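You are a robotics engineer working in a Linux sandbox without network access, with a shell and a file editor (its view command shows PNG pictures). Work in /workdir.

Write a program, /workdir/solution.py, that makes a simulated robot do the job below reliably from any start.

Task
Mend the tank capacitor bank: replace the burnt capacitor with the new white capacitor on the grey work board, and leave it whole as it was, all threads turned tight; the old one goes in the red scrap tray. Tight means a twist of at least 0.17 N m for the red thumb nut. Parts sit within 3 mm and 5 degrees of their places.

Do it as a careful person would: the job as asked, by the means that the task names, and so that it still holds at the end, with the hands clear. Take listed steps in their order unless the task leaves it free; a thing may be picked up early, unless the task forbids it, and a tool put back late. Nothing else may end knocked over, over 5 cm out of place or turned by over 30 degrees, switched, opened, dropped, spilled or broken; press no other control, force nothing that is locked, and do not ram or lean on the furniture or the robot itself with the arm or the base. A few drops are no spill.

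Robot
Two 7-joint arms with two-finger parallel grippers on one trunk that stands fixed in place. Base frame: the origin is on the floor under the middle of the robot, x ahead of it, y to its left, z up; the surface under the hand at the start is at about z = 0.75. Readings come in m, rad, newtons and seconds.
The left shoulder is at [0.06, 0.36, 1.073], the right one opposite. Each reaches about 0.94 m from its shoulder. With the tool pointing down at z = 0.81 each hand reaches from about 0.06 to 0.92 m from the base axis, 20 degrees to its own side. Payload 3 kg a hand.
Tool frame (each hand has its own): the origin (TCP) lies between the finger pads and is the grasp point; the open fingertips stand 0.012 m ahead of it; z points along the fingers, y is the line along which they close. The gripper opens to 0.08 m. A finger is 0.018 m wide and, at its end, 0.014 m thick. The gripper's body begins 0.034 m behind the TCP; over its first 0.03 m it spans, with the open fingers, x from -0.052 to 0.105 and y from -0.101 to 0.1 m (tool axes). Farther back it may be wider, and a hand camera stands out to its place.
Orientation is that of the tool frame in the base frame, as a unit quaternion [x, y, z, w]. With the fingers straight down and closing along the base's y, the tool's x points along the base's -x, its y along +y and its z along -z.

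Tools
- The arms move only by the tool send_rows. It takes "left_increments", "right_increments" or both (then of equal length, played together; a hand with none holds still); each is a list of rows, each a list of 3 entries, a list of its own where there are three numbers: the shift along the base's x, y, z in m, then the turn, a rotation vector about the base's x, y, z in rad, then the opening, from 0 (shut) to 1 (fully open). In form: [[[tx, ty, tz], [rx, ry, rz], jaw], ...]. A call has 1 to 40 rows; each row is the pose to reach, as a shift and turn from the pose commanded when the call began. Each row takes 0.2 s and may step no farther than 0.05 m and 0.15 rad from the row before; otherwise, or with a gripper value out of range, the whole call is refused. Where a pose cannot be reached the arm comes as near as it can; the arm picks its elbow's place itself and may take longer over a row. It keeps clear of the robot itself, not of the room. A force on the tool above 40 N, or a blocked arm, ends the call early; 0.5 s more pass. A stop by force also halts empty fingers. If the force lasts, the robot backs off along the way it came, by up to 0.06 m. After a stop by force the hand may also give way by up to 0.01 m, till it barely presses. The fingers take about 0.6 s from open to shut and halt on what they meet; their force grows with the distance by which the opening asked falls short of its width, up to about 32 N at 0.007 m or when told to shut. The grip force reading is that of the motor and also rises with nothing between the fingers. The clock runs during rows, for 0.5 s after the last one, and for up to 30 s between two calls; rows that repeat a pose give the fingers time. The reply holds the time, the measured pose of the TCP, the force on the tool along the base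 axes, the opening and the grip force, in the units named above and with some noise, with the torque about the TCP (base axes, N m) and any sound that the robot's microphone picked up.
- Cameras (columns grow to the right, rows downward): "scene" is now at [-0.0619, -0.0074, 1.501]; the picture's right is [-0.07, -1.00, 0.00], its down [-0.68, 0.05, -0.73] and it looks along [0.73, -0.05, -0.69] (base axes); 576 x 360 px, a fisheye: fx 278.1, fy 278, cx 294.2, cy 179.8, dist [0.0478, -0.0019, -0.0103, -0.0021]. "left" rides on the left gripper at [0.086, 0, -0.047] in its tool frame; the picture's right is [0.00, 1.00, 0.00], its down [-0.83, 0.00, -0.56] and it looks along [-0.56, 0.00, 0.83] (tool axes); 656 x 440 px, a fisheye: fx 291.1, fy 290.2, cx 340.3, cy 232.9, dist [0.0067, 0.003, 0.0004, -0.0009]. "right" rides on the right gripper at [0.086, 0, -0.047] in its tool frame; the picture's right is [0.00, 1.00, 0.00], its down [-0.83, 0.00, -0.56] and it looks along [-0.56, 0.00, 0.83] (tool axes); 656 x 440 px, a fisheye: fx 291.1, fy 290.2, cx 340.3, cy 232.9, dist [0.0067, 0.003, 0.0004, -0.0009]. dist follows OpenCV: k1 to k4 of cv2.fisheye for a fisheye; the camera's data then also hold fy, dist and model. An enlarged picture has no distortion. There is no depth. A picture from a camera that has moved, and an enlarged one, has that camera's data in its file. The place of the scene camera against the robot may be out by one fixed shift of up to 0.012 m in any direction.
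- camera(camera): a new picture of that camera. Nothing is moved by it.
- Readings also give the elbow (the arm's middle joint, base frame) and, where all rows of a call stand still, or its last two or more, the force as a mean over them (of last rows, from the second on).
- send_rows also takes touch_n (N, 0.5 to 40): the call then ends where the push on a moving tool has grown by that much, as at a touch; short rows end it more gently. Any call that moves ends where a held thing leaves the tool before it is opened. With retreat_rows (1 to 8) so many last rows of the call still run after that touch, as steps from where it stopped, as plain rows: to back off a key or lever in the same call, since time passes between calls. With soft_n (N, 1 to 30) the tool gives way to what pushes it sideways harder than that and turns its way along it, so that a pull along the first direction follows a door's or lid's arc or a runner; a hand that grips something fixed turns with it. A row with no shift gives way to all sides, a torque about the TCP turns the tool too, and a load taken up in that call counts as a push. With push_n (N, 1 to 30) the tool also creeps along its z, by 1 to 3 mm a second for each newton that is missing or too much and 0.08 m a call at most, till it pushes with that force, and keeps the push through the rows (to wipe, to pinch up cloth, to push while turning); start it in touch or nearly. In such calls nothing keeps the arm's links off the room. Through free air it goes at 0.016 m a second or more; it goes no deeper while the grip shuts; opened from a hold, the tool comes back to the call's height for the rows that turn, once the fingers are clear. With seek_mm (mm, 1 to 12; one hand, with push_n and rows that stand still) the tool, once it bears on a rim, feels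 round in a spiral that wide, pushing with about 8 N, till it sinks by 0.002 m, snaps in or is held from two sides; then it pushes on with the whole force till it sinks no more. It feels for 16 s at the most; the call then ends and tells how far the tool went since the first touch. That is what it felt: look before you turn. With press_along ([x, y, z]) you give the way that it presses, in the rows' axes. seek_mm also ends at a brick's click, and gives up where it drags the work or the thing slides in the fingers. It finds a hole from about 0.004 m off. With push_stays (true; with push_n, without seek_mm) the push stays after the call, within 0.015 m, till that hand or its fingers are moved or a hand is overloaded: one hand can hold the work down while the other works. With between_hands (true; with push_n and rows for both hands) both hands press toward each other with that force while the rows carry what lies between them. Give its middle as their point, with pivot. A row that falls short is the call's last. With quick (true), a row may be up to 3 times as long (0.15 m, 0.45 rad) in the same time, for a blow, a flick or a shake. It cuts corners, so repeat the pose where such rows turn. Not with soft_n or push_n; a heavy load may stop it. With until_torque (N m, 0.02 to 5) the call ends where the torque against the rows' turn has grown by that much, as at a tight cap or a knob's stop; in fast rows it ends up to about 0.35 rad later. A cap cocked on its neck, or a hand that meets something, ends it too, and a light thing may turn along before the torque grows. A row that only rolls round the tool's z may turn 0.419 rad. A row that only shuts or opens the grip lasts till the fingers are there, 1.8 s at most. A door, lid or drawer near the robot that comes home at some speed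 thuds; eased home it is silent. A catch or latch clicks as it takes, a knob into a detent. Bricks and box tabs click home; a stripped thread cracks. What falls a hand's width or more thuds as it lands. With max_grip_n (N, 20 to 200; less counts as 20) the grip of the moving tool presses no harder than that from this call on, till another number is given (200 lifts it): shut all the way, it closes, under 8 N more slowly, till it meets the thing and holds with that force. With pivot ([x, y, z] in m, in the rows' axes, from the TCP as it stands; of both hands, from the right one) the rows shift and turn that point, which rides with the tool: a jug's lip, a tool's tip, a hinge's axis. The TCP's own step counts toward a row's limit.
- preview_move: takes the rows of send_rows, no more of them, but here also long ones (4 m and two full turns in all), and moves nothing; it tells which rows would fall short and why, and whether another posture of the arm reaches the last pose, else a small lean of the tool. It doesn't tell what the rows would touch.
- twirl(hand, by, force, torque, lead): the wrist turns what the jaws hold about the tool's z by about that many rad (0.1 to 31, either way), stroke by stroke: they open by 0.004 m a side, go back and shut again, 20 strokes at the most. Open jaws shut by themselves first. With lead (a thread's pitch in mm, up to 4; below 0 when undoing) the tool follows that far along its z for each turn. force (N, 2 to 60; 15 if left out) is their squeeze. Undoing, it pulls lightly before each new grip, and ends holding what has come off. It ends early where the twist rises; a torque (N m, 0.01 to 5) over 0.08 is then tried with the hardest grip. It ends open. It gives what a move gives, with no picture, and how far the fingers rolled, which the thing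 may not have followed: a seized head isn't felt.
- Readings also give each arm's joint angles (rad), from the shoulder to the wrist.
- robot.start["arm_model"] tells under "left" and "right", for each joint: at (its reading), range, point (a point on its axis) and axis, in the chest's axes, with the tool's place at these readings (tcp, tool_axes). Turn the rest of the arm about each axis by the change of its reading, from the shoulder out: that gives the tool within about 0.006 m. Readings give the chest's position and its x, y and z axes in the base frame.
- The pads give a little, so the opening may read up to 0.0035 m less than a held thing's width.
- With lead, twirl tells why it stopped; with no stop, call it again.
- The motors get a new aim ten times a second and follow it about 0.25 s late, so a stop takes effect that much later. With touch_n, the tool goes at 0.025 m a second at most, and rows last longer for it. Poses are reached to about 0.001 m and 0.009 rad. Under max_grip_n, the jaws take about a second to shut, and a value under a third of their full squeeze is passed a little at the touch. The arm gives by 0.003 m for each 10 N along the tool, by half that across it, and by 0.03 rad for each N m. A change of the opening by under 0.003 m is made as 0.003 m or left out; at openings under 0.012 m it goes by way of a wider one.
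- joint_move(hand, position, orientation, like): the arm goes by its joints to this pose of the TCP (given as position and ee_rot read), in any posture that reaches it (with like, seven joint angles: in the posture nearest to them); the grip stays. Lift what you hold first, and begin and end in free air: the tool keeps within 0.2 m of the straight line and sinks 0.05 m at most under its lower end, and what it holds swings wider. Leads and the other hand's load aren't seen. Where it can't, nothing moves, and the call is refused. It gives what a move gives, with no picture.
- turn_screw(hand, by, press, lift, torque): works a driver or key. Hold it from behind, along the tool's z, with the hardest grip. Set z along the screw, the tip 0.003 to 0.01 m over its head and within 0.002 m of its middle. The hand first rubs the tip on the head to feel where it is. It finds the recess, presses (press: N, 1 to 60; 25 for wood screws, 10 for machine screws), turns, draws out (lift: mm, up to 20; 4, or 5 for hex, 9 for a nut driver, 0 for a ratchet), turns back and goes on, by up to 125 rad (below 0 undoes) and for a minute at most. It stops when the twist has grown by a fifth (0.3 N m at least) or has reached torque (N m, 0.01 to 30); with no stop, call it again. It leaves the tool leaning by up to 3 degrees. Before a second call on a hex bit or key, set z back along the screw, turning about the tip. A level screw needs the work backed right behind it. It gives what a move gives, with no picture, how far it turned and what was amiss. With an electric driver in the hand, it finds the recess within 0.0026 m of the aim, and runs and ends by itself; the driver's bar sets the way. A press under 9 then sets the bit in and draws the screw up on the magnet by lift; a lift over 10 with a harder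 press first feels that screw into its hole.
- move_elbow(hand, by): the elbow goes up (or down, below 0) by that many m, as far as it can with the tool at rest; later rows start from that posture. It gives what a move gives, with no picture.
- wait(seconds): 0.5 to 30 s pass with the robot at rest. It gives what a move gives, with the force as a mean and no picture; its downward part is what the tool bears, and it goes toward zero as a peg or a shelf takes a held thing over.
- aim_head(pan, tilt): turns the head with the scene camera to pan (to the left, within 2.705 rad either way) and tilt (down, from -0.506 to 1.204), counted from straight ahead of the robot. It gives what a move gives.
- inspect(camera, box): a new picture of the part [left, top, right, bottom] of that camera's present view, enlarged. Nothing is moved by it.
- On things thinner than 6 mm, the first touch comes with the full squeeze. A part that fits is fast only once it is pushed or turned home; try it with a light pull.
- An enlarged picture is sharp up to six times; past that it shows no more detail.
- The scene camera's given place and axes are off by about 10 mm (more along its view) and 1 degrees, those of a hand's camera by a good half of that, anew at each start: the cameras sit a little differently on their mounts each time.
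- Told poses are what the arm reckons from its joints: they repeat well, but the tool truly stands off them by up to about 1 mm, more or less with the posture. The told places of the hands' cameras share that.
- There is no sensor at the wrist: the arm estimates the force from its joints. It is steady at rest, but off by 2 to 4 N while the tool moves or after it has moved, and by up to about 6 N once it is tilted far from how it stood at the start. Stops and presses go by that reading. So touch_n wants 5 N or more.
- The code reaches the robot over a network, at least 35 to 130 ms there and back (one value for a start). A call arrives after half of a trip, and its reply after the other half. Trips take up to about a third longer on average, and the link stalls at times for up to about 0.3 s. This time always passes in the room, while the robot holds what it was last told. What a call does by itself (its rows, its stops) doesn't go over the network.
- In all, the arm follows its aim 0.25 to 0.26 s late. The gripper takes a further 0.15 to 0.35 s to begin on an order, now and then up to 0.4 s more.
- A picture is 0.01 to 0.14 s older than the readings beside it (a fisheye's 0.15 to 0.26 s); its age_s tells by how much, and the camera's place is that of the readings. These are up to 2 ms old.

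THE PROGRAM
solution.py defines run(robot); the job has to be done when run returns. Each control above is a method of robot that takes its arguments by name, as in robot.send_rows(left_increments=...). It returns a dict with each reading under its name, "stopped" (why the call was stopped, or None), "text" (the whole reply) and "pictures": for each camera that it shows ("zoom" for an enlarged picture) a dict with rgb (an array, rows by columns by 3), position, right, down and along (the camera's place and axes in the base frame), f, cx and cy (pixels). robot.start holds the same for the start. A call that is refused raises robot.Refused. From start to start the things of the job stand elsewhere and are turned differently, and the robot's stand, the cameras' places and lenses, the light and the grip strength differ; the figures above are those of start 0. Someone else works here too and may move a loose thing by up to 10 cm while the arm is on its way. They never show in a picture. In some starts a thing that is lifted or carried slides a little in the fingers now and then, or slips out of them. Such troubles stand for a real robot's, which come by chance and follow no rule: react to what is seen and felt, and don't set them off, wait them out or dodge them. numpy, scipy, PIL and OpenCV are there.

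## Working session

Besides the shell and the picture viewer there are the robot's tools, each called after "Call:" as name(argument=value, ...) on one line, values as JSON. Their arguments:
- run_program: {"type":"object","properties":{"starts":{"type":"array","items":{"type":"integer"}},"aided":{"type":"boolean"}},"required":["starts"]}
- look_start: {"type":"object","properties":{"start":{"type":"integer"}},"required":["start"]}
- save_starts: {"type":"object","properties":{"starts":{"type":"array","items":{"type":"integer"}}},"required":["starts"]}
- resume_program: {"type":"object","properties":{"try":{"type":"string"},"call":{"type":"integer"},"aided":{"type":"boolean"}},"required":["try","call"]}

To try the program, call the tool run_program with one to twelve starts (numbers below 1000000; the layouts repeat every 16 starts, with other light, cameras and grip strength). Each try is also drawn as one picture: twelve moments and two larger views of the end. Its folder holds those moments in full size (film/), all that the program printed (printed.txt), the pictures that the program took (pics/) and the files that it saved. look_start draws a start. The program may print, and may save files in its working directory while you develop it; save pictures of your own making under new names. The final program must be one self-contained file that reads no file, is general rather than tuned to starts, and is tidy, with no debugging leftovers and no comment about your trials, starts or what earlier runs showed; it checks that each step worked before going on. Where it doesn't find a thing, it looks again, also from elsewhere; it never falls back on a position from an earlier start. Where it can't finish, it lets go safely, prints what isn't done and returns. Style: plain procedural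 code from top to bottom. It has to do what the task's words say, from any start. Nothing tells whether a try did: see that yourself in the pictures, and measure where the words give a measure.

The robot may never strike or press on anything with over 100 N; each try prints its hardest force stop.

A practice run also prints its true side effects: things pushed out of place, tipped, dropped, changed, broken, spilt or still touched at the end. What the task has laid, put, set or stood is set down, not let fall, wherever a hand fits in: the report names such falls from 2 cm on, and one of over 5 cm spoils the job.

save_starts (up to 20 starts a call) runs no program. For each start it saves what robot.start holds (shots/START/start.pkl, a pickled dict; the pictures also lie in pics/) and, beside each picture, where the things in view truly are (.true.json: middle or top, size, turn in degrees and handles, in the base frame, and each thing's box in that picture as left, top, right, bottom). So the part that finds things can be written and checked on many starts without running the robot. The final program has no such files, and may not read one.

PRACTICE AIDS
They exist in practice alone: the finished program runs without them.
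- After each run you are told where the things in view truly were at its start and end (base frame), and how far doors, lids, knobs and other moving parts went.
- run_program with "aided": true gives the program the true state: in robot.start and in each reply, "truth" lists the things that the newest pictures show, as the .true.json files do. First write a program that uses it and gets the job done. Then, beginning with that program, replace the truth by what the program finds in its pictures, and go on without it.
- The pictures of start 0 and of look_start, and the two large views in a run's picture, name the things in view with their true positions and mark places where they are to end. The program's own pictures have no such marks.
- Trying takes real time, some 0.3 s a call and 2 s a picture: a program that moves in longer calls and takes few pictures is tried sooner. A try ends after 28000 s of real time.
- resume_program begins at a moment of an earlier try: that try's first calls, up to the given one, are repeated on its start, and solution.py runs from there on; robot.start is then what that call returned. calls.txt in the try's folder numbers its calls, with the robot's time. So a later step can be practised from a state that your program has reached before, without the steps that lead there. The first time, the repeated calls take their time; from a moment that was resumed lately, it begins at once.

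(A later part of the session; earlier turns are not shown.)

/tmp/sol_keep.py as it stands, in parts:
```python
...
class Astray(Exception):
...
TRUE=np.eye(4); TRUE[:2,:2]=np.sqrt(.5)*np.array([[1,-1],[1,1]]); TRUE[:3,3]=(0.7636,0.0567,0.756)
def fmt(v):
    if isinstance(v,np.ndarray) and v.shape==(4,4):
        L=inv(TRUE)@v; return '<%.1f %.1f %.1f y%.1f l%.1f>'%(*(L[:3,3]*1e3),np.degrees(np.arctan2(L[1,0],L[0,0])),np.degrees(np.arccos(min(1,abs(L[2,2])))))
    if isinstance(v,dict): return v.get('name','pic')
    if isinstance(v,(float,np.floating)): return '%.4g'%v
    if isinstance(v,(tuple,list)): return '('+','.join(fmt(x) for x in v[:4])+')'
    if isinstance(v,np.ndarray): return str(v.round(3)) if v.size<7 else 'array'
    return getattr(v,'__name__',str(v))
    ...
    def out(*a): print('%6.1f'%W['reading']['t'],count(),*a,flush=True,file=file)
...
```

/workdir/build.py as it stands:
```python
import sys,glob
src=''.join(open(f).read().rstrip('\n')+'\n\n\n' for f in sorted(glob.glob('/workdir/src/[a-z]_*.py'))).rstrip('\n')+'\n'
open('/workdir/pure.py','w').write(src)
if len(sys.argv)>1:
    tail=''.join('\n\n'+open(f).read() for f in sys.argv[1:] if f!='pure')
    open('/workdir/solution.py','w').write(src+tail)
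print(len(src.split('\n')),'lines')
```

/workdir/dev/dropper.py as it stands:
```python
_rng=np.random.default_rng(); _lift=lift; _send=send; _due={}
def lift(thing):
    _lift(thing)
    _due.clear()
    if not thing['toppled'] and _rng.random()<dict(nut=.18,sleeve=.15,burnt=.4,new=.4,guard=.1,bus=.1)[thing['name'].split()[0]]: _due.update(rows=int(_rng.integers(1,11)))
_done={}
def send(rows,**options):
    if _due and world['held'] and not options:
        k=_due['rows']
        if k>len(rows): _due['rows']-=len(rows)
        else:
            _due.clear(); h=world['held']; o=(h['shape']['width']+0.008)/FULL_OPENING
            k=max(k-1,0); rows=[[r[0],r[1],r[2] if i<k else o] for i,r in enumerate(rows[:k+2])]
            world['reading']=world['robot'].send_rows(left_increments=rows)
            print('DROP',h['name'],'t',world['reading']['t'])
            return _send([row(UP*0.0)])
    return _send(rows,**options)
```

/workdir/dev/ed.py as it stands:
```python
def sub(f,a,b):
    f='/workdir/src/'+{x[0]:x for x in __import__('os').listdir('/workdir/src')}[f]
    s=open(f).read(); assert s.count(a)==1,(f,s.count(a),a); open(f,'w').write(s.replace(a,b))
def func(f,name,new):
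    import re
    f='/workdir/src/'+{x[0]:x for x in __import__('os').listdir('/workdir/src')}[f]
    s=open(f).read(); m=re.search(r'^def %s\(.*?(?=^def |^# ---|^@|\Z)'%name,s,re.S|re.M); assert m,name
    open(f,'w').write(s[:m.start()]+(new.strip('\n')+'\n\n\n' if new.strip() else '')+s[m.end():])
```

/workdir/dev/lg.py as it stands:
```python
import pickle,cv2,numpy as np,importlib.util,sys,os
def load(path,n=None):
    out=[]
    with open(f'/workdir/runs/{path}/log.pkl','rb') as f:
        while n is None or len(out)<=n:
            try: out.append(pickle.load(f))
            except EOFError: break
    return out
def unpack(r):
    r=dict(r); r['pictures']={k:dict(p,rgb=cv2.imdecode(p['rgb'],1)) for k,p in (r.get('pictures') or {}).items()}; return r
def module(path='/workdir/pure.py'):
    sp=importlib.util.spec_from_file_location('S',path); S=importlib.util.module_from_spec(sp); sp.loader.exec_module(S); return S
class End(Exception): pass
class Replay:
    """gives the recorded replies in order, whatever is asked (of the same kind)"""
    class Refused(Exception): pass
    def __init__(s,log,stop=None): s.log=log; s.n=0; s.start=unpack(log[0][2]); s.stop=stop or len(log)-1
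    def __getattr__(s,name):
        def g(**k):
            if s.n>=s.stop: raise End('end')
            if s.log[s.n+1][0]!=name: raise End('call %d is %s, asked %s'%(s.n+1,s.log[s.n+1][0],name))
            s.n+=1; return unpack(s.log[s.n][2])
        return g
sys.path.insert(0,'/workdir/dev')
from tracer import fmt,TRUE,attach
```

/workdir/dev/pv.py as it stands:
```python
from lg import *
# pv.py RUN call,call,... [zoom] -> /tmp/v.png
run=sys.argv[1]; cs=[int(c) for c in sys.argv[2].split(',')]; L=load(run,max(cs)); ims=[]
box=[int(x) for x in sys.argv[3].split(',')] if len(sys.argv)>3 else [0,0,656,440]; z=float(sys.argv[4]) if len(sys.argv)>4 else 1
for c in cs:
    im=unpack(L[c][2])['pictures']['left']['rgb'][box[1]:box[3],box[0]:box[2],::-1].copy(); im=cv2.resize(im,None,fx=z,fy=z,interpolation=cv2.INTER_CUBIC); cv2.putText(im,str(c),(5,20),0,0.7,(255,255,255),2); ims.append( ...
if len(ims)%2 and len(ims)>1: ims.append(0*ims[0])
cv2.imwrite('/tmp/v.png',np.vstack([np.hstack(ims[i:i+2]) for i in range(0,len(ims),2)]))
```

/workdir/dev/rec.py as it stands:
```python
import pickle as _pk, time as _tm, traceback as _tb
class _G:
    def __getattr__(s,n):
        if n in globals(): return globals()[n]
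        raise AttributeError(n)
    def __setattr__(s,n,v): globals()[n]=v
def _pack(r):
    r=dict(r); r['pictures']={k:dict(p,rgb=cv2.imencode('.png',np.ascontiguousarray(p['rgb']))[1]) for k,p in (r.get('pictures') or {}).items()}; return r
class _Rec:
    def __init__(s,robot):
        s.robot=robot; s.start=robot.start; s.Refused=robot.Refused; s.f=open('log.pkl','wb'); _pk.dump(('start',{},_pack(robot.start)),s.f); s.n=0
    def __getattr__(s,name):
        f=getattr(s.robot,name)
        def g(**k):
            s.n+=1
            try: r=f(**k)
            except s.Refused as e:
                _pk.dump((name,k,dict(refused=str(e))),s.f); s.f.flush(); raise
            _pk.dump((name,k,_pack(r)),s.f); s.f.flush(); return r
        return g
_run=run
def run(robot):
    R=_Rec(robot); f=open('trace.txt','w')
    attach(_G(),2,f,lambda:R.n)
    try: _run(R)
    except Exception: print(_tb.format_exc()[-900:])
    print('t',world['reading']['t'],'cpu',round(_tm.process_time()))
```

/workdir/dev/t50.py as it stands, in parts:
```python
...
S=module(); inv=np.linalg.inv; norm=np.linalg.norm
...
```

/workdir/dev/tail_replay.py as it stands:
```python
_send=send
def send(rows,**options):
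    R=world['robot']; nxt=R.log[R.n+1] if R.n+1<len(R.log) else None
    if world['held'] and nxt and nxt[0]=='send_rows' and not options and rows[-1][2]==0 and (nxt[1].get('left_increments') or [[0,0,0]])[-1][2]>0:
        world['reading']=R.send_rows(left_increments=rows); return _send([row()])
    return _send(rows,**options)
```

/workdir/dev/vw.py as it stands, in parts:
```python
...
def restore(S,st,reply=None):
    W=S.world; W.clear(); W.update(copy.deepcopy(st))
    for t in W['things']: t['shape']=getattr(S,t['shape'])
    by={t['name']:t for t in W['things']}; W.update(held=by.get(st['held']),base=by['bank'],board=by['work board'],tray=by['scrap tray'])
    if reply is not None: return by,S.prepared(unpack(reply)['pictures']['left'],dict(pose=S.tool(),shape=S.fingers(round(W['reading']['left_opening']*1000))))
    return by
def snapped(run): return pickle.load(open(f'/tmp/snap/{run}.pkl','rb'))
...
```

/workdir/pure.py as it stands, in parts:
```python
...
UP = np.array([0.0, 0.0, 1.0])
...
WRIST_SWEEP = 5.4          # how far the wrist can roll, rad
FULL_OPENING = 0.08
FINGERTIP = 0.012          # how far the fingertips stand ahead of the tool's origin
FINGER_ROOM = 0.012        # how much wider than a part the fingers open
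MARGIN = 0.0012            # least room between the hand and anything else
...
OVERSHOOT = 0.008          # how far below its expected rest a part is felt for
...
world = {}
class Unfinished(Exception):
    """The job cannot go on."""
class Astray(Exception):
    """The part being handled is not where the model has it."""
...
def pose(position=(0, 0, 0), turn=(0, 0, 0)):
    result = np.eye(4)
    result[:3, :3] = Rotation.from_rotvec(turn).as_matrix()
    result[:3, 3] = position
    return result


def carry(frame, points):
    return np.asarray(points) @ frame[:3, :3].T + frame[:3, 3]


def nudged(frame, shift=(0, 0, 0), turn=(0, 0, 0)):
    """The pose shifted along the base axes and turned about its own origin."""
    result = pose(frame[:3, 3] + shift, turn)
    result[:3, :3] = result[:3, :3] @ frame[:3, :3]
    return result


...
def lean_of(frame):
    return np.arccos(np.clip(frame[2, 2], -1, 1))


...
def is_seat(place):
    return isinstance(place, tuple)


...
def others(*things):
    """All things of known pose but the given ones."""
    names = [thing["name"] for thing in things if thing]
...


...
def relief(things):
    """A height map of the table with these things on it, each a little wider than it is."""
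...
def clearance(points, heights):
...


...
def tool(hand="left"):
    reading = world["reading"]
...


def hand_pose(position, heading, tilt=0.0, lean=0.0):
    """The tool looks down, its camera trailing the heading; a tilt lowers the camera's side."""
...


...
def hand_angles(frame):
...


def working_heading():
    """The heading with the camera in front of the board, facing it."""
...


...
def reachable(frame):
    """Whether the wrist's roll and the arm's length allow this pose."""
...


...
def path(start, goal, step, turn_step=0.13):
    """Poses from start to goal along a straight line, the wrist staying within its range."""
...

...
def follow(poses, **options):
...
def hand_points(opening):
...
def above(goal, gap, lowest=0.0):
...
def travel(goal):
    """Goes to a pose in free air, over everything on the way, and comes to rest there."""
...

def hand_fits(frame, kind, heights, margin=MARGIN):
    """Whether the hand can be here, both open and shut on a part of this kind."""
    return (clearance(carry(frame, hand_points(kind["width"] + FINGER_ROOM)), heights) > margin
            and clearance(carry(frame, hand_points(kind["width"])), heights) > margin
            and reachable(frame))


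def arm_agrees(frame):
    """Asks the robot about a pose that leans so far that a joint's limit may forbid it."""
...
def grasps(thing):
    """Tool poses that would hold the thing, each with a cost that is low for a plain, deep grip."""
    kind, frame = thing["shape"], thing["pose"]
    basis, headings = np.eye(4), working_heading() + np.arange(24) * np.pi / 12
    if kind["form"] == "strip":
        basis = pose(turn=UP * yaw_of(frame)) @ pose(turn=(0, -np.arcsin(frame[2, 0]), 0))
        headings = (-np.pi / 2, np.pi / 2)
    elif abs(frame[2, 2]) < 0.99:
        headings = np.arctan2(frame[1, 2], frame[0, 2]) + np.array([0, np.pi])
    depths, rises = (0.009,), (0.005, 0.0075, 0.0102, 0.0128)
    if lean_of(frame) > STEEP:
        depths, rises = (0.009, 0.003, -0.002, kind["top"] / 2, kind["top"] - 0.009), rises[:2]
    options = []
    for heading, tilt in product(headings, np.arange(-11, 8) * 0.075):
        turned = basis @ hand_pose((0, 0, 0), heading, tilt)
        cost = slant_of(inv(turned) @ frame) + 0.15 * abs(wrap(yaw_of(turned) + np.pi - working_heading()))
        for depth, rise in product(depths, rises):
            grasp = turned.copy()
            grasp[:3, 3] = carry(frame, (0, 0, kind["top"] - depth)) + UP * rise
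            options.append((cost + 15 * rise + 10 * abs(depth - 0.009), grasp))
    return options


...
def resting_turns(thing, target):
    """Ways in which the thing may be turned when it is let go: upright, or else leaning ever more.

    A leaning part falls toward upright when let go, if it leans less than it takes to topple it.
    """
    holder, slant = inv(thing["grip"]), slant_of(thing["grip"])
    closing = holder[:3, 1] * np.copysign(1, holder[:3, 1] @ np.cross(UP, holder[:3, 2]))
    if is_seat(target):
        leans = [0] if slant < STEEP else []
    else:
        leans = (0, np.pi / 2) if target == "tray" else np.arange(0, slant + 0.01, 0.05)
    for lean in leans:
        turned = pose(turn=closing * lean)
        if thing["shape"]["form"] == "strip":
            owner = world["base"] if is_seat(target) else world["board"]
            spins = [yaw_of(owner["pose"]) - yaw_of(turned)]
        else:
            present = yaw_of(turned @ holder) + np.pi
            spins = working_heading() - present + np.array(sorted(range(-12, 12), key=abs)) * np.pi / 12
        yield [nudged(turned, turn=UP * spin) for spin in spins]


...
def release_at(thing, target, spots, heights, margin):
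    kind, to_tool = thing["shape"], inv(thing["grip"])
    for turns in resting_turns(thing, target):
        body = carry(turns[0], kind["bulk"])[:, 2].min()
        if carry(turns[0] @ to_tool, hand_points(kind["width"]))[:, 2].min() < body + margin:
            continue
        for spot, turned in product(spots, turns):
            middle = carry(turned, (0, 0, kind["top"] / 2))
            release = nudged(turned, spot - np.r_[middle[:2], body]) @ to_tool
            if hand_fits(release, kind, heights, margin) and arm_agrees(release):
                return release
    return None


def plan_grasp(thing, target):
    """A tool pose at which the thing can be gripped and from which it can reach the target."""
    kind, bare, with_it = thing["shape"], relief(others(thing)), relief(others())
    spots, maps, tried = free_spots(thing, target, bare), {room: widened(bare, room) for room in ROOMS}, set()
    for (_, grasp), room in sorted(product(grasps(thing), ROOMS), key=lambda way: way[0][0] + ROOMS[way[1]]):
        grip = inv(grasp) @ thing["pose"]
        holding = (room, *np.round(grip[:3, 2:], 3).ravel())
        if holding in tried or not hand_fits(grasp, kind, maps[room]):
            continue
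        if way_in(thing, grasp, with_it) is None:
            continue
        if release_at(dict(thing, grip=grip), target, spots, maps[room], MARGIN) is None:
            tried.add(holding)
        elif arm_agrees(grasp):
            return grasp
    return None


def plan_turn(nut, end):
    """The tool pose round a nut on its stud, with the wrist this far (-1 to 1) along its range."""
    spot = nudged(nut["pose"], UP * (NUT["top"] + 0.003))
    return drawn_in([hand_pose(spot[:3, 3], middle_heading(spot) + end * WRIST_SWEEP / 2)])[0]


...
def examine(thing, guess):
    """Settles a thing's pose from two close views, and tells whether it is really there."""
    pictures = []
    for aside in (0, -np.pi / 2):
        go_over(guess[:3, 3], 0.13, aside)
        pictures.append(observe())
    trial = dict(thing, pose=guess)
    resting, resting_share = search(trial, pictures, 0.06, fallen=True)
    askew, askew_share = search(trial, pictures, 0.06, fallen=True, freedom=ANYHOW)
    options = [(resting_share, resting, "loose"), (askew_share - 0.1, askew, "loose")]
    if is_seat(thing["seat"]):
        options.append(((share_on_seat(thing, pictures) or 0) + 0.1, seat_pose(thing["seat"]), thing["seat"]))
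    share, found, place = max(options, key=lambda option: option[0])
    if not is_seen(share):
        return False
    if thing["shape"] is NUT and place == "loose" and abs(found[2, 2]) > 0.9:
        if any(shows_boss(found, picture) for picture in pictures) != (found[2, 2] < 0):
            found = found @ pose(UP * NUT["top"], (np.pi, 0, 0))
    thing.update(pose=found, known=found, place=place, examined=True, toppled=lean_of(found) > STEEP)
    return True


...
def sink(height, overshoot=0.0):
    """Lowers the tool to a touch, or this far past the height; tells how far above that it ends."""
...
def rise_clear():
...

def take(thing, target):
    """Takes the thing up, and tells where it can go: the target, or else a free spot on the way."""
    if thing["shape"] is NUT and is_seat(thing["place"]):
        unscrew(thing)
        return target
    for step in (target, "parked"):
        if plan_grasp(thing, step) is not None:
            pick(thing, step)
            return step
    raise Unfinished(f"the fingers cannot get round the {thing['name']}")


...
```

```bash
cd /workdir && python3 - <<'EOF'
exec(open('/workdir/dev/ed.py').read())
func('d','hand_fits','''def hand_fits(frame, width, heights, margin=MARGIN):
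    """Whether the hand can be here, both open and shut on a part of this width."""
    return (clearance(carry(frame, hand_points(width + FINGER_ROOM)), heights) > margin
            and clearance(carry(frame, hand_points(width)), heights) > margin
            and reachable(frame))
''')
sub('d','hand_fits(release, kind, heights','hand_fits(release, kind["width"], heights')
sub('d','hand_fits(grasp, kind, maps','hand_fits(grasp, kind["width"], maps')
sub('d','relief(others(thing)), relief(others())','relief(others(thing)), relief(others(thing) + [thing])')
sub('d','''def plan_turn(''','''def plan_drag(thing):
    """A tool pose with the shut fingertips on top of the thing, and a shift that would draw it to
    where it can be gripped; None if there is none."""
    heights, bulk = relief(others(thing)), carry(thing["pose"], thing["shape"]["bulk"])
    top = bulk[bulk[:, 2] > bulk[:, 2].max() - 0.001].mean(0)
    for length, turn in product((0.03, 0.05), (0, 1, -1, 2, -2)):
        shift = carry(pose(turn=UP * (working_heading() + turn * np.pi / 4)), (-length, 0, 0))
        gaps = [clearance(bulk + share * shift, heights) for share in (0.25, 0.5, 0.75, 1)]
        drawn = dict(thing, pose=nudged(thing["pose"], shift - UP * gaps[-1]))
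        if min(gaps) < -0.003 or plan_grasp(drawn, "parked") is None:
            continue
        for tilt, spin in product(sorted(np.arange(-10, 9) * 0.075, key=abs), TURNS_OF_THE_WRIST):
            touch = hand_pose((0, 0, 0), working_heading() + spin, tilt)
            touch = nudged(touch, top - carry(touch, (0.009 * np.sign(tilt), 0, FINGERTIP)))
            if all(hand_fits(nudged(touch, share * shift), 0, heights) for share in (0, 0.5, 1)):
                if arm_agrees(touch):
                    return touch, shift
    return None


def plan_turn(''')
sub('d','np.array(sorted(range(-12, 12), key=abs)) * np.pi / 12','TURNS_OF_THE_WRIST')
sub('d','working_heading() + np.arange(24) * np.pi / 12','working_heading() + TURNS_OF_THE_WRIST')
sub('a','''FULL_OPENING = 0.08''','''TURNS_OF_THE_WRIST = np.array(sorted(range(-12, 12), key=abs)) * np.pi / 12
FULL_OPENING = 0.08''')
sub('f','''    raise Unfinished(f"the fingers cannot get round the {thing['name']}")
''','''    drag(thing)
    raise Astray("it had to be drawn out to where the fingers get round it")
''')
sub('f','''def take(thing, target):''','''def drag(thing):
    """Presses the shut fingertips on a thing that lies in a tight corner, and draws it out."""
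    plan = None if is_seat(thing["place"]) else plan_drag(thing)
    if plan is None:
        raise Unfinished(f"the fingers cannot get round the {thing['name']}")
    touch, shift = plan
    world["opening"] = 0.0
    travel(above(touch, 0.02))
    if abs(sink(touch[2, 3], OVERSHOOT)) < 0.005:
        pressed = nudged(tool(), UP * -0.0015)
        follow([pressed] + path(pressed, nudged(pressed, shift), 0.005), touch_n=20)
    rise_clear()


def take(thing, target):''')
EOF
python3 build.py; cd dev; cat > t63.py <<'EOF'
from t50 import *
S.arm_agrees=lambda f:True
for run,c,name,st,T,L,tilt in pickle.load(open('/tmp/drops.pkl','rb')):
    by=restore(S,st)
    for t in by.values(): t.setdefault('toppled',False); t.setdefault('known',None)
    th=by[name]; th.update(pose=T,place='loose',toppled=S.lean_of(T)>S.STEEP)
    if S.plan_grasp(th,'parked') is not None: continue
    t0=time.time(); p=S.plan_drag(th)
    print(run[1:3]+run[9:],c,name,(L*1e3).round(),tilt,p and (fmt(p[0]),S.hand_angles(p[0]).round(2),(TRUE[:3,:3].T@p[1]*1e3).round()),'%.0fs'%(time.time()-t0),flush=True)
EOF
timeout 570 python3 t63.py
```

```text
1451 lines
1639 231 guard [ -6. 128.   5.] 124 None 6s
171 83 nut 2 [114.  35.   6.] 180 ('<113.3 34.7 27.5 y60.0 l34.4>', array([-1.31,  0.6 , -0.  ]), array([35., 35.,  0.])) 3s
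1710 100 nut 2 [121.  33.   6.] 0 None 0s
175 85 nut 2 [110.  20.  13.] 90 None 1s
177 102 nut 2 [128.  35.   6.] 0 None 0s
1912 43 nut 1 [-88.  35.  20.] 0 ('<-87.9 33.9 41.5 y-90.0 l34.4>', array([-3.93, -0.6 ,  0.  ]), array([-30.,  -0.,   0.])) 2s
195 133 burnt capacitor [-67.  71.  13.] 90 ('<-63.3 69.8 38.2 y90.1 l0.0>', array([-0.78, -0.  ,  0.  ]), array([-30.,  -0.,   0.])) 0s
```

```bash
cd /workdir/dev && cat > t64.py <<'EOF'
from t50 import *
from itertools import product
S.arm_agrees=lambda f:True
for run,c,name,st,T,L,tilt in pickle.load(open('/tmp/drops.pkl','rb')):
    if (run[1:3]+run[9:],c) not in (('1710',100),('177',102),('175',85)): continue
    by=restore(S,st)
    for t in by.values(): t.setdefault('toppled',False); t.setdefault('known',None)
    th=by[name]; th.update(pose=T,place='loose',toppled=S.lean_of(T)>S.STEEP)
    H=S.relief(S.others(th)); bulk=S.carry(T,th['shape']['bulk']); top=bulk[bulk[:,2]>bulk[:,2].max()-0.001].mean(0)
    print(run,fmt(T),fmt(by['bank']['pose']),fmt(by['work board']['pose']),S.clearance(bulk,H))
    for length, turn in product((0.03, 0.05), (0, 1, -1, 2, -2)):
        shift = S.carry(S.pose(turn=S.UP * (S.working_heading() + turn * np.pi / 4)), (-length, 0, 0))
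        print((TRUE[:3,:3].T@shift*1e3).round(),np.round([1e3*S.clearance(bulk + share * shift, H) for share in (0.25, 0.5, 0.75, 1)]),end='; ')
    o=[]
    for tilt, spin in product(np.arange(-10, 9) * 0.075, S.TURNS_OF_THE_WRIST):
        touch = S.hand_pose((0, 0, 0), S.working_heading() + spin, tilt)
        touch = S.nudged(touch, top - S.carry(touch, (0.009 * np.sign(tilt), 0, S.FINGERTIP)))
        if S.hand_fits(touch,0,H): o.append((round(tilt,2),round(np.degrees(spin))))
    print(np.array(o).tolist())
EOF
python3 t64.py
```

```text
017_start10 <121.4 33.2 -0.5 y-45.0 l0.0> <-0.1 -1.3 -0.0 y0.1 l0.0> <-0.1 -0.3 0.0 y0.1 l0.0> -0.0004999823570250861
[-0. 30.  0.] [ -0.  -0.  -8. -11.]; [-21.  21.   0.] [-0. -0. -0. -8.]; [21. 21.  0.] [-0. -0. -0. -7.]; [-30.  -0.   0.] [ -0. -14. -14. -14.]; [30.  0.  0.] [ -0.  -0.  -7. -10.]; [-0. 50.  0.] [ -0. -11. -11. -11.]; [-35.  35.   0.] [-0. -0. -8. -0.]; [35. 35.  0.] [ -0.  -0. -10.  -0.]; [-50.  -0.   0.] [-10. -14. -14. -14.]; [50.  0.  0.] [ -0. -10. -10. -10.]; [[-0.45, 120.0], [-0.45, 135.0], [-0.38, 120.0], [-0.38, 135.0], [0.45, -30.0], [0.45, -45.0], [0.45, -60.0], [0.52, -30.0], [0.52, -45.0], [0.6, -30.0], [0.6, -45.0]]
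017_start5 <118.8 20.9 12.5 y-84.7 l90.0> <-0.2 -2.1 0.2 y-0.2 l0.0> <0.3 -0.7 0.2 y0.1 l0.0> 1.191935439237568e-12
[-0. 30.  0.] [0. 0. 0. 0.]; [-21.  21.   0.] [  0. -14. -14. -13.]; [21. 21.  0.] [0. 0. 0. 0.]; [-30.  -0.   0.] [-83. -83. -83. -83.]; [30.  0.  0.] [0. 0. 0. 0.]; [-0. 50.  0.] [  0.   0.  -9. -10.]; [-35.  35.   0.] [-14. -14. -10.   0.]; [35. 35.  0.] [ 0.  0.  0. -5.]; [-50.  -0.   0.] [-83. -83. -83. -83.]; [50.  0.  0.] [  0.   0.  -8. -10.]; []
017_start7 <127.8 35.3 -0.5 y-45.0 l0.0> <1.4 -2.0 0.2 y1.1 l0.0> <1.3 -0.2 0.2 y0.1 l0.0> -0.000700015544891297
[-0. 30.  0.] [ -1.  -1. -13. -13.]; [-21.  21.   0.] [ -1.  -1.  -9. -13.]; [21. 21.  0.] [ -1.  -1.  -7. -11.]; [-30.  -0.   0.] [ -1.  -1. -14. -14.]; [30.  0.  0.] [ -1.  -7. -11. -11.]; [-0. 50.  0.] [ -1. -13. -13. -13.]; [-35.  35.   0.] [ -1.  -9. -13.  -9.]; [35. 35.  0.] [ -1.  -7. -11.  -1.]; [-50.  -0.   0.] [ -1. -14. -14. -14.]; [50.  0.  0.] [ -1. -11. -11.  -7.]; [[-0.38, 120.0], [-0.38, 135.0], [0.38, 0.0], [0.45, 0.0], [0.45, -15.0], [0.45, -30.0], [0.45, -45.0], [0.52, 0.0], [0.52, -15.0], [0.52, -30.0], [0.52, -45.0], [0.6, 0.0], [0.6, -15.0], [0.6, -30.0], [0.6, -45.0]]
```

```bash
cd /workdir && python3 - <<'EOF'
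exec(open('/workdir/dev/ed.py').read())
sub('d','product((0.03, 0.05), (0, 1, -1, 2, -2))','product((0.03, 0.018, 0.05), (0, 1, -1, 2, -2))')
EOF
cat > dev/resume.py <<'EOF'
"""resume.py RUN CALL 'code': solution.py that restores the model as it was at that picture, then runs the code (by = things by name)"""
from vw import *
import base64,subprocess,textwrap
run,c,code=sys.argv[1],int(sys.argv[2]),sys.argv[3]
st=[e[2] for e in snapped(run) if e[0]=='pic' and e[1]==c][0]; st=dict(st,reading=None)
open('/tmp/resume_tail.py','w').write('''import pickle as _p, base64 as _b
def mend(to_do):
    st=_p.loads(_b.b64decode(%r)); st['reading']=world['reading']; world.update(st)
    for t in world['things']: t['shape']=globals()[t['shape']]; t.setdefault('toppled',False); t.setdefault('known',None)
    by={t['name']:t for t in world['things']}; world.update(held=by.get(st['held']),base=by['bank'],board=by['work board'],tray=by['scrap tray'])
%s
'''%(base64.b64encode(pickle.dumps(st)).decode(),textwrap.indent(code,'    ')))
subprocess.run('cd /workdir; python3 build.py dev/tracer.py /tmp/resume_tail.py dev/rec.py',shell=True)
EOF
cd dev && python3 resume.py 019_start12 49 'n=by["nut 1"]; find(n); transfer(n,"parked")'; sed -n 2,3p ../runs/019_start12/calls.txt
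```

```text
1451 lines
2 4.5 s send_rows
3 4.5 s camera
```

Call:
resume_program(try="runs/019_start12", call=49, aided=true)

```text
start 12: the program ran to its end; ended at 175 s after 34 calls; force stops 0; side effects: none; picture: runs/020_start12/film.png
truly, at the start (base frame, m): white capacitor middle [0.802, 0.095, 0.796], turned -135.0 degrees; white capacitor middle [0.776, 0.069, 0.796], turned -135.0 degrees; white capacitor middle [0.664, 0.057, 0.782], turned 66.0 degrees; white capacitor middle [0.725, 0.019, 0.796], turned -135.0 degrees; copper bus bar middle [0.764, 0.057, 0.824], turned -135.0 degrees; blue spacer sleeve middle [0.823, 0.116, 0.828], turned -135.0 degrees; blue spacer sleeve middle [0.704, -0.003, 0.828], turned -135.0 degrees; yellow guard middle [0.764, 0.057, 0.846], turned -135.0 degrees; red thumb nut middle [0.823, 0.116, 0.847], turned -135.0 degrees; red thumb nut middle [0.704, -0.003, 0.847], turned -135.0 degrees; burnt capacitor middle [0.751, 0.044, 0.796], turned -135.0 degrees; red scrap tray top [0.595, -0.057, 0.76], turned -18.0 degrees; red scrap tray middle [0.595, -0.057, 0.77], turned -18.0 degrees; tank bank leaflet middle [0.827, -0.183, 0.883], turned -135.0 degrees; capacitor bank base middle [0.764, 0.057, 0.806], turned -135.0 degrees; grey work board middle [0.764, 0.057, 0.758], turned -135.0 degrees
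truly, at the end (base frame, m): white capacitor middle [0.802, 0.095, 0.796], turned -135.0 degrees; white capacitor middle [0.777, 0.07, 0.796], turned -135.0 degrees; white capacitor middle [0.664, 0.058, 0.782], turned 66.0 degrees; white capacitor middle [0.726, 0.019, 0.796], turned -135.0 degrees; copper bus bar middle [0.764, 0.057, 0.825], turned -135.0 degrees; blue spacer sleeve middle [0.705, -0.002, 0.828], turned -135.0 degrees; yellow guard middle [0.764, 0.057, 0.847], turned -135.0 degrees; red thumb nut middle [0.823, 0.117, 0.847], turned -135.0 degrees; red thumb nut middle [0.664, 0.004, 0.766], turned -29.0 degrees; burnt capacitor middle [0.751, 0.044, 0.796], turned -135.0 degrees; red scrap tray top [0.595, -0.057, 0.76], turned -18.0 degrees; red scrap tray middle [0.595, -0.057, 0.77], turned -18.0 degrees; capacitor bank base middle [0.764, 0.057, 0.806], turned -135.0 degrees; grey work board middle [0.764, 0.057, 0.758], turned -135.0 degrees; tank bank leaflet middle [0.827, -0.183, 0.883], turned -135.0 degrees
Looking for the nut 1 again: it had to be drawn out to where the fingers get round it.
Stopped: the fingers cannot get round the nut 1. Not done: taking the bank apart, putting the burnt capacitor in the tray, fitting the new capacitor, putting the bank together, tightening the nuts.
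t 174.9 cpu 18
```

```bash
cd /workdir && cut -c1-150 runs/020_start12/trace.txt | grep -v track_bank; cd dev; cat calls.py | head -20; python3 calls.py 020_start12 6 22 | cut -c1-190; grep camera ../runs/020_start12/calls.txt | awk '{print $1}' | tr '\n' ' '
```

```text
 117.3 0 > find nut 1
 121.0 2    search nut 1 (pic) = (<-87.5 34.6 13.3 y-41.3 l0.0>,1) 
 126.8 6    search nut 1 (pic,pic) 0.06 = (<-87.5 34.7 13.3 y-41.5 l0.0>,1) 
 126.8 6    search nut 1 (pic,pic) 0.06 = (<-87.6 34.6 13.5 y-43.9 l1.5>,1) 
 126.8 6    examine nut 1 <-87.5 34.6 13.3 y-41.3 l0.0> = True <-87.5 34.7 13.3 y-41.5 l0.0> loose
 126.8 6 > transfer nut 1 parked
 138.4 13    sink 0.797 0.008 = 0.00028 F[-0.9, -1.0, 0.0]
 144.2 18 > find nut 1
 153.8 21    search nut 1 (pic) = (<-108.3 31.5 -0.3 y-47.6 l0.0>,1) 
 159.4 25    search nut 1 (pic,pic) 0.06 = (<-107.5 31.6 -0.3 y-51.0 l0.0>,0.9041) 
 159.4 25    search nut 1 (pic,pic) 0.06 = (<-102.8 31.8 5.4 y-124.0 l39.7>,0.951) 
 159.4 25    examine nut 1 <-108.3 31.5 -0.3 y-47.6 l0.0> = True <-107.5 31.6 12.7 y-51.0 l0.0> loose
 159.4 31 > withdraw
from lg import *
import re
from scipy.spatial.transform import Rotation as Rot
def show(run,a,b):
    L=load(run)
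    for i in range(a,min(b,len(L))):
        n,k,r=L[i]
        if n=='camera': print(i,'camera'); continue
        if 'refused' in r: print(i,n,r); continue
        d=''
        if n=='send_rows' and 'left_increments' in k:
            rows=k['left_increments']; d='%d rows to %s rz %.2f jaw %.0f %s'%(len(rows),(np.array(rows[-1][0])*1e3).round(1),rows[-1][1][2],rows[-1][2]*80,{x:y for x,y in k.items() if x!='left_increments'} or '')
        if n=='twirl': d=' | '.join(l for l in r['text'].split('\n') if re.match('fingers|strokes|stopped',l))[:110]
        if 'left_position' not in r: print(i,n,r['text'][:100]); continue
        P=np.linalg.inv(TRUE)@np.r_[r['left_position'],1]
        print(i,r['t'],d or n,'->',(P[:3]*1e3).round(1),'o%.1f'%(r['left_opening']*1e3),'F',r['left_wrist_force'],'Tz',r['left_wrist_torque'][2],(r['stopped'] or '')[:50],'SOUND' if 'sound' in r['text'] else '')
if __name__=='__main__': show(sys.argv[1],int(sys.argv[2]),int(sys.argv[3]))
6 camera
7 preview_move every row is in reach
8 preview_move every row is in reach
9 preview_move every row is in reach
10 preview_move every row is in reach
11 preview_move every row is in reach
12 136.6 21 rows to [  2.6  -1.6 -69.7] rz -1.55 jaw 0  -> [-87.7  31.5  60.7] o0.0 F [-0.7, -2.8, 0.0] Tz 0.15  
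13 138.4 6 rows to [  0.    0.  -27.7] rz 0.00 jaw 0 {'touch_n': 7} -> [-86.8  31.5  41.3] o0.0 F [-0.9, -1.0, 0.0] Tz 0.19 stopped in row 6 (left hand): the force on the too 
14 140.6 8 rows to [-21.2 -21.2  -1.5] rz 0.00 jaw 0 {'touch_n': 20} -> [-116.7   31.7   39.9] o0.0 F [-0.6, -1.7, 0.4] Tz 0.33  
15 141.7 3 rows to [ 0.  0. 30.] rz 0.00 jaw 0  -> [-117.3   31.7   69.9] o0.0 F [-0.3, -1.0, -1.0] Tz 0.21  
16 143.1 1 rows to [0. 0. 0.] rz 0.00 jaw 36  -> [-117.4   31.7   69.8] o36.0 F [-0.2, -1.0, -1.0] Tz 0.2  
17 144.2 3 rows to [ 0.  0. 30.] rz 0.00 jaw 36  -> [-117.5   31.8  100. ] o36.0 F [-0.4, -1.9, 0.1] Tz 0.34  
18 146.3 wait -> [-117.6   31.9   99.9] o36.0 F [-0.4, -1.9, 0.1] Tz 0.34  
19 151.3 22 rows to [13.7 16.6 52.6] rz 2.22 jaw 36  -> [-95.7  34.1 153. ] o36.0 F [-0.7, -0.3, -0.2] Tz 0.17  
20 153.8 10 rows to [ 5.5  6.7 11.1] rz 0.90 jaw 36  -> [-87.5  34.7 163.9] o36.0 F [-0.7, -0.1, 0.1] Tz -0.01  
21 camera
3 5 7 9 11 17 45 47 49 51 53 55 70 72 74 
```

```bash
cd /workdir/dev; python3 pv.py 020_start12 4,21,23,25; python3 - <<'EOF'
from lg import *
L=load('020_start12')
for c in (4,21,25):
    T=L[c][2]['truth']; T=T['things'] if isinstance(T,dict) else T
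    print([(((np.linalg.inv(TRUE)@np.r_[t['centre'],1])[:3]*1e3).round().tolist(),t.get('tilt')) for t in T if 'nut' in t['name']])
EOF
```

```text
[([85.0, 1.0, 91.0], 0), ([-88.0, 35.0, 20.0], 0)]
[([85.0, 1.0, 91.0], 0), ([-108.0, 33.0, 10.0], 39)]
[([85.0, 1.0, 91.0], 0), ([-108.0, 33.0, 10.0], 39)]
```

View /tmp/v.png

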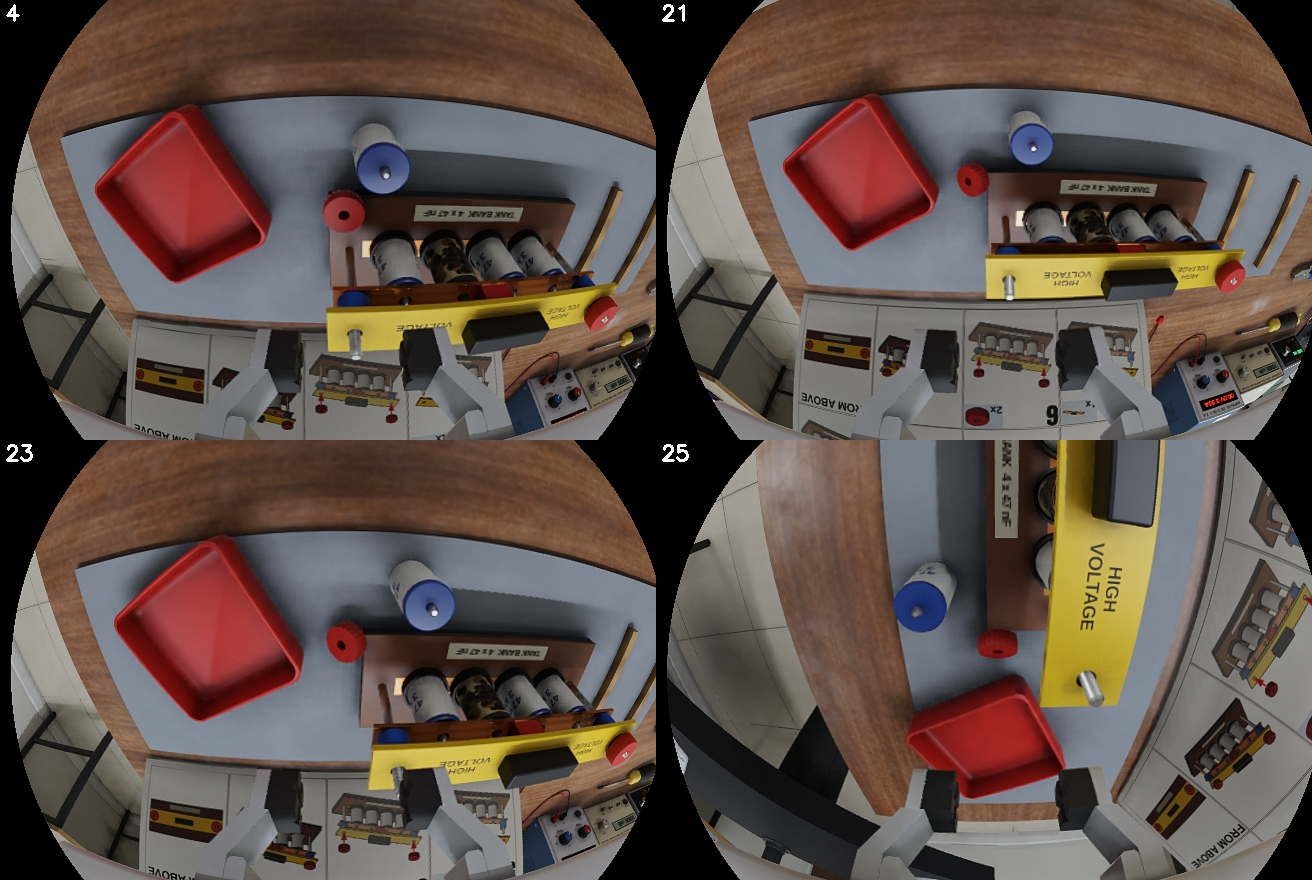

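```bash
cd /workdir && python3 - <<'EOF'
exec(open('/workdir/dev/ed.py').read())
sub('e','askew_share - 0.1,','askew_share - 0.04,')
EOF
grep -E "> find|refind|track .*= False|height_on_stud.*None" runs/019_*/trace.txt | grep -v burnt | cut -c10-140 | head -40; grep -h -E "search new|spot new" runs/019_*/trace.txt | awk '{print $NF}' | tr '\n' ' ' | cut -c1-900; echo; sed -n '/transfer sleeve 1 parked/,/transfer sleeve 2/p' runs/019_start4/trace.txt | grep -v -E "track_bank|search" | cut -c1-150
```

```text
start0/trace.txt: 239.9 106 > find sleeve 2
start12/trace.txt: 106.3 43 > find nut 1
start2/trace.txt: 203.2 80 > find guard
start3/trace.txt: 220.7 93 > find sleeve 1
start3/trace.txt: 243.7 114    track new capacitor = False <-211.4 -44.8 0.3 y-44.9 l0.0> 0.1509
start3/trace.txt: 249.0 120    track new capacitor = False <-211.4 -44.8 0.3 y-44.9 l0.0> 0.2972
start3/trace.txt: 249.0 120 > find sleeve 1
start3/trace.txt: 270.5 141    track new capacitor = False <-211.2 -44.7 0.3 y-48.6 l0.0> 0.1667
start3/trace.txt: 275.4 147 > find sleeve 1
start3/trace.txt: 318.3 177 > find bus bar
start4/trace.txt: 226.7 93 > find sleeve 1
start4/trace.txt: 255.8 120 > find sleeve 1
start4/trace.txt: 285.7 147 > find sleeve 1
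start7/trace.txt: 218.9 94 > find sleeve 1
start8/trace.txt: 236.3 107 > find sleeve 2
start9/trace.txt: 224.5 97 > find sleeve 1
start9/trace.txt: 283.6 140 > find bus bar
l0.0>,0.8881) l0.0>,0.8514) l0.0>,0.8382) l0.0>,0.8642) l0.0>,0.8365) l0.0> l0.0>,0.8586) l0.0>,0.8281) l0.0>,0.9619) l0.0>,0.7825) l0.0>,0.94) l0.0> l0.0>,0.8471) l0.0>,0.8409) l0.0>,1) l0.0>,0.1619) l0.0>,0.8604) l0.0> l0.0>,0.853) l0.0>,0.8545) l0.0>,0.8446) l0.0>,0.8595) l0.0>,0.8842) l0.0> l0.0>,0.7964) l0.0>,0.7449) l0.0>,0.847) l0.0>,0.8082) l0.0> l0.0>,0.8338) l0.0>,0.7662) l0.0>,0.7898) l0.0>,0.5206) l0.0>,0.7948) l0.0> l0.0>,0.6905) l0.0>,0.8409) l0.0>,0.8384) l0.0>,1) l0.0>,0.1517) l0.0>,0.8646) l0.0> l0.0>,0.84) l0.0>,0.9067) l0.0>,0.1503) l0.0>,0.785) l0.0> l0.0>,0.826) l0.0>,0.7854) l0.0>,0.8667) l0.0>,0.8579) l0.0> l0.0>,0.6498) l0.0>,0.8386) l0.0>,0.7337) l0.0>,0.7961) l0.0>,0.8632) l0.0>,0.8526) l0.0> l0.0>,0.8261) l0.0>,0.8494) l0.0>,0.7964) l0.0>,0.8837) l0.0>,0.7626) l0.0> l0.0>,0.6038) l0.0>,0.8404) l0.0>,0.7446) l0.0>,0.7822) l0.0>,0.8802) l0.0>,0.8456) l0.0> l0.0>,

 210.1 82 > transfer sleeve 1 parked
 213.3 84    aim plan_grasp sleeve 1 parked 0.05 = <-82.1 0.8 82.1 y89.9 l0.0> 
 220.6 88    lift sleeve 1 = None grip [ 0.1 -0.  18.9]
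 226.7 93 > find sleeve 1
 235.9 99    examine sleeve 1 <-39.3 122.4 -6.1 y-7.8 l0.0> = True <-38.6 131.6 3.0 y-3.5 l90.0> loose
 241.7 107    aim plan_grasp sleeve 1 parked 0.05 = <-39.2 122.6 10.5 y86.5 l12.9> 
 247.8 111    lift sleeve 1 = None grip [10.4  0.   4.8]
 250.4 114    track_load = None grip [10.4  0.   5.7]
 250.4 115    aim plan_release sleeve 1 parked 0.014 = <-190.8 141.3 12.5 y89.9 l28.3> 
 253.4 117    sink 0.7685 0.008 = -0.0009375 F[-0.6, -1.1, 0.1]
 255.8 120 > find sleeve 1
 263.8 126    examine sleeve 1 <-190.8 139.2 -6.1 y6.5 l0.0> = True <-190.8 148.1 3.0 y-0.4 l90.0> loose
 270.4 134    aim plan_grasp sleeve 1 parked 0.05 = <-190.9 139.1 10.5 y89.6 l38.7> 
 276.5 138    lift sleeve 1 = None grip [ 2.1  0.  11.2]
 280.2 141    track_load = None grip [ 2.1  0.  11.2]
 280.2 142    aim plan_release sleeve 1 parked 0.014 = <-190.8 145.6 9.9 y89.9 l19.8> 
 283.2 144    sink 0.7659 0.008 = -0.0008724 F[1.2, -0.3, -0.6]
 285.7 147 > find sleeve 1
 293.6 153    examine sleeve 1 <-189.7 144.5 -6.1 y-4.4 l0.0> = True <-190.0 144.9 -6.1 y-6.4 l0.0> loose
 293.6 153 > transfer sleeve 2 parked
```

```bash
cd /workdir && python3 build.py && (cat <<'EOF' | dev/many.sh d19
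0 1 drop7=lie
5 3 drop13=lie
11 9 drop6=lie slide
1 2
EOF
); grep -H -E "VERDICT|CRASH|Traceback|Stopped|Looking|OUT OF|DROP|MOVED" /tmp/m/d19/*.txt | cut -c12-170; sed -i 's/dict(nut=.18,sleeve=.15,burnt=.4,new=.4,guard=.1,bus=.1)/dict(nut=.25,sleeve=.08,burnt=.35,new=.45,guard=.15,bus=.1)/' dev/dropper.py; python3 build.py dev/tracer.py dev/dropper.py dev/rec.py && cp pure.py dev/v021.py && cat dev/tail_replay.py >> dev/v021.py && cp -r src /tmp/src_021
```

```text
1451 lines
0 1 drop7=lie.txt:   [mock 309] DROP burnt lie [-124.   38.   13.] yaw 107
0 1 drop7=lie.txt:Looking for the burnt capacitor again: it slipped out of the fingers.
0 1 drop7=lie.txt:VERDICT ok t 744 own cpu 29 pictures 66
1 2.txt:VERDICT ok t 683 own cpu 13 pictures 56
11 9 drop6=lie slide.txt:   [mock 281] DROP bar lie [52. 59. 10.] yaw 42
11 9 drop6=lie slide.txt:Looking for the bus bar again: it slipped out of the fingers.
11 9 drop6=lie slide.txt:Stopped: the fingers cannot get round the bus bar. Not done: taking the bank apart, putting the burnt capacitor in the tray, fitting t
11 9 drop6=lie slide.txt:VERDICT ['bar', 'guard', 'sleeve0', 'nut0', 'sleeve1', 'nut1', 'new', 'burnt'] t 313 own cpu 22 pictures 24
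5 3 drop13=lie.txt:   [mock 416] DROP nut1 lie [122.  44.  12.] yaw -38
5 3 drop13=lie.txt:Looking for the nut 2 again: it slipped out of the fingers.
5 3 drop13=lie.txt:VERDICT ok t 764 own cpu 22 pictures 70
1451 lines
```

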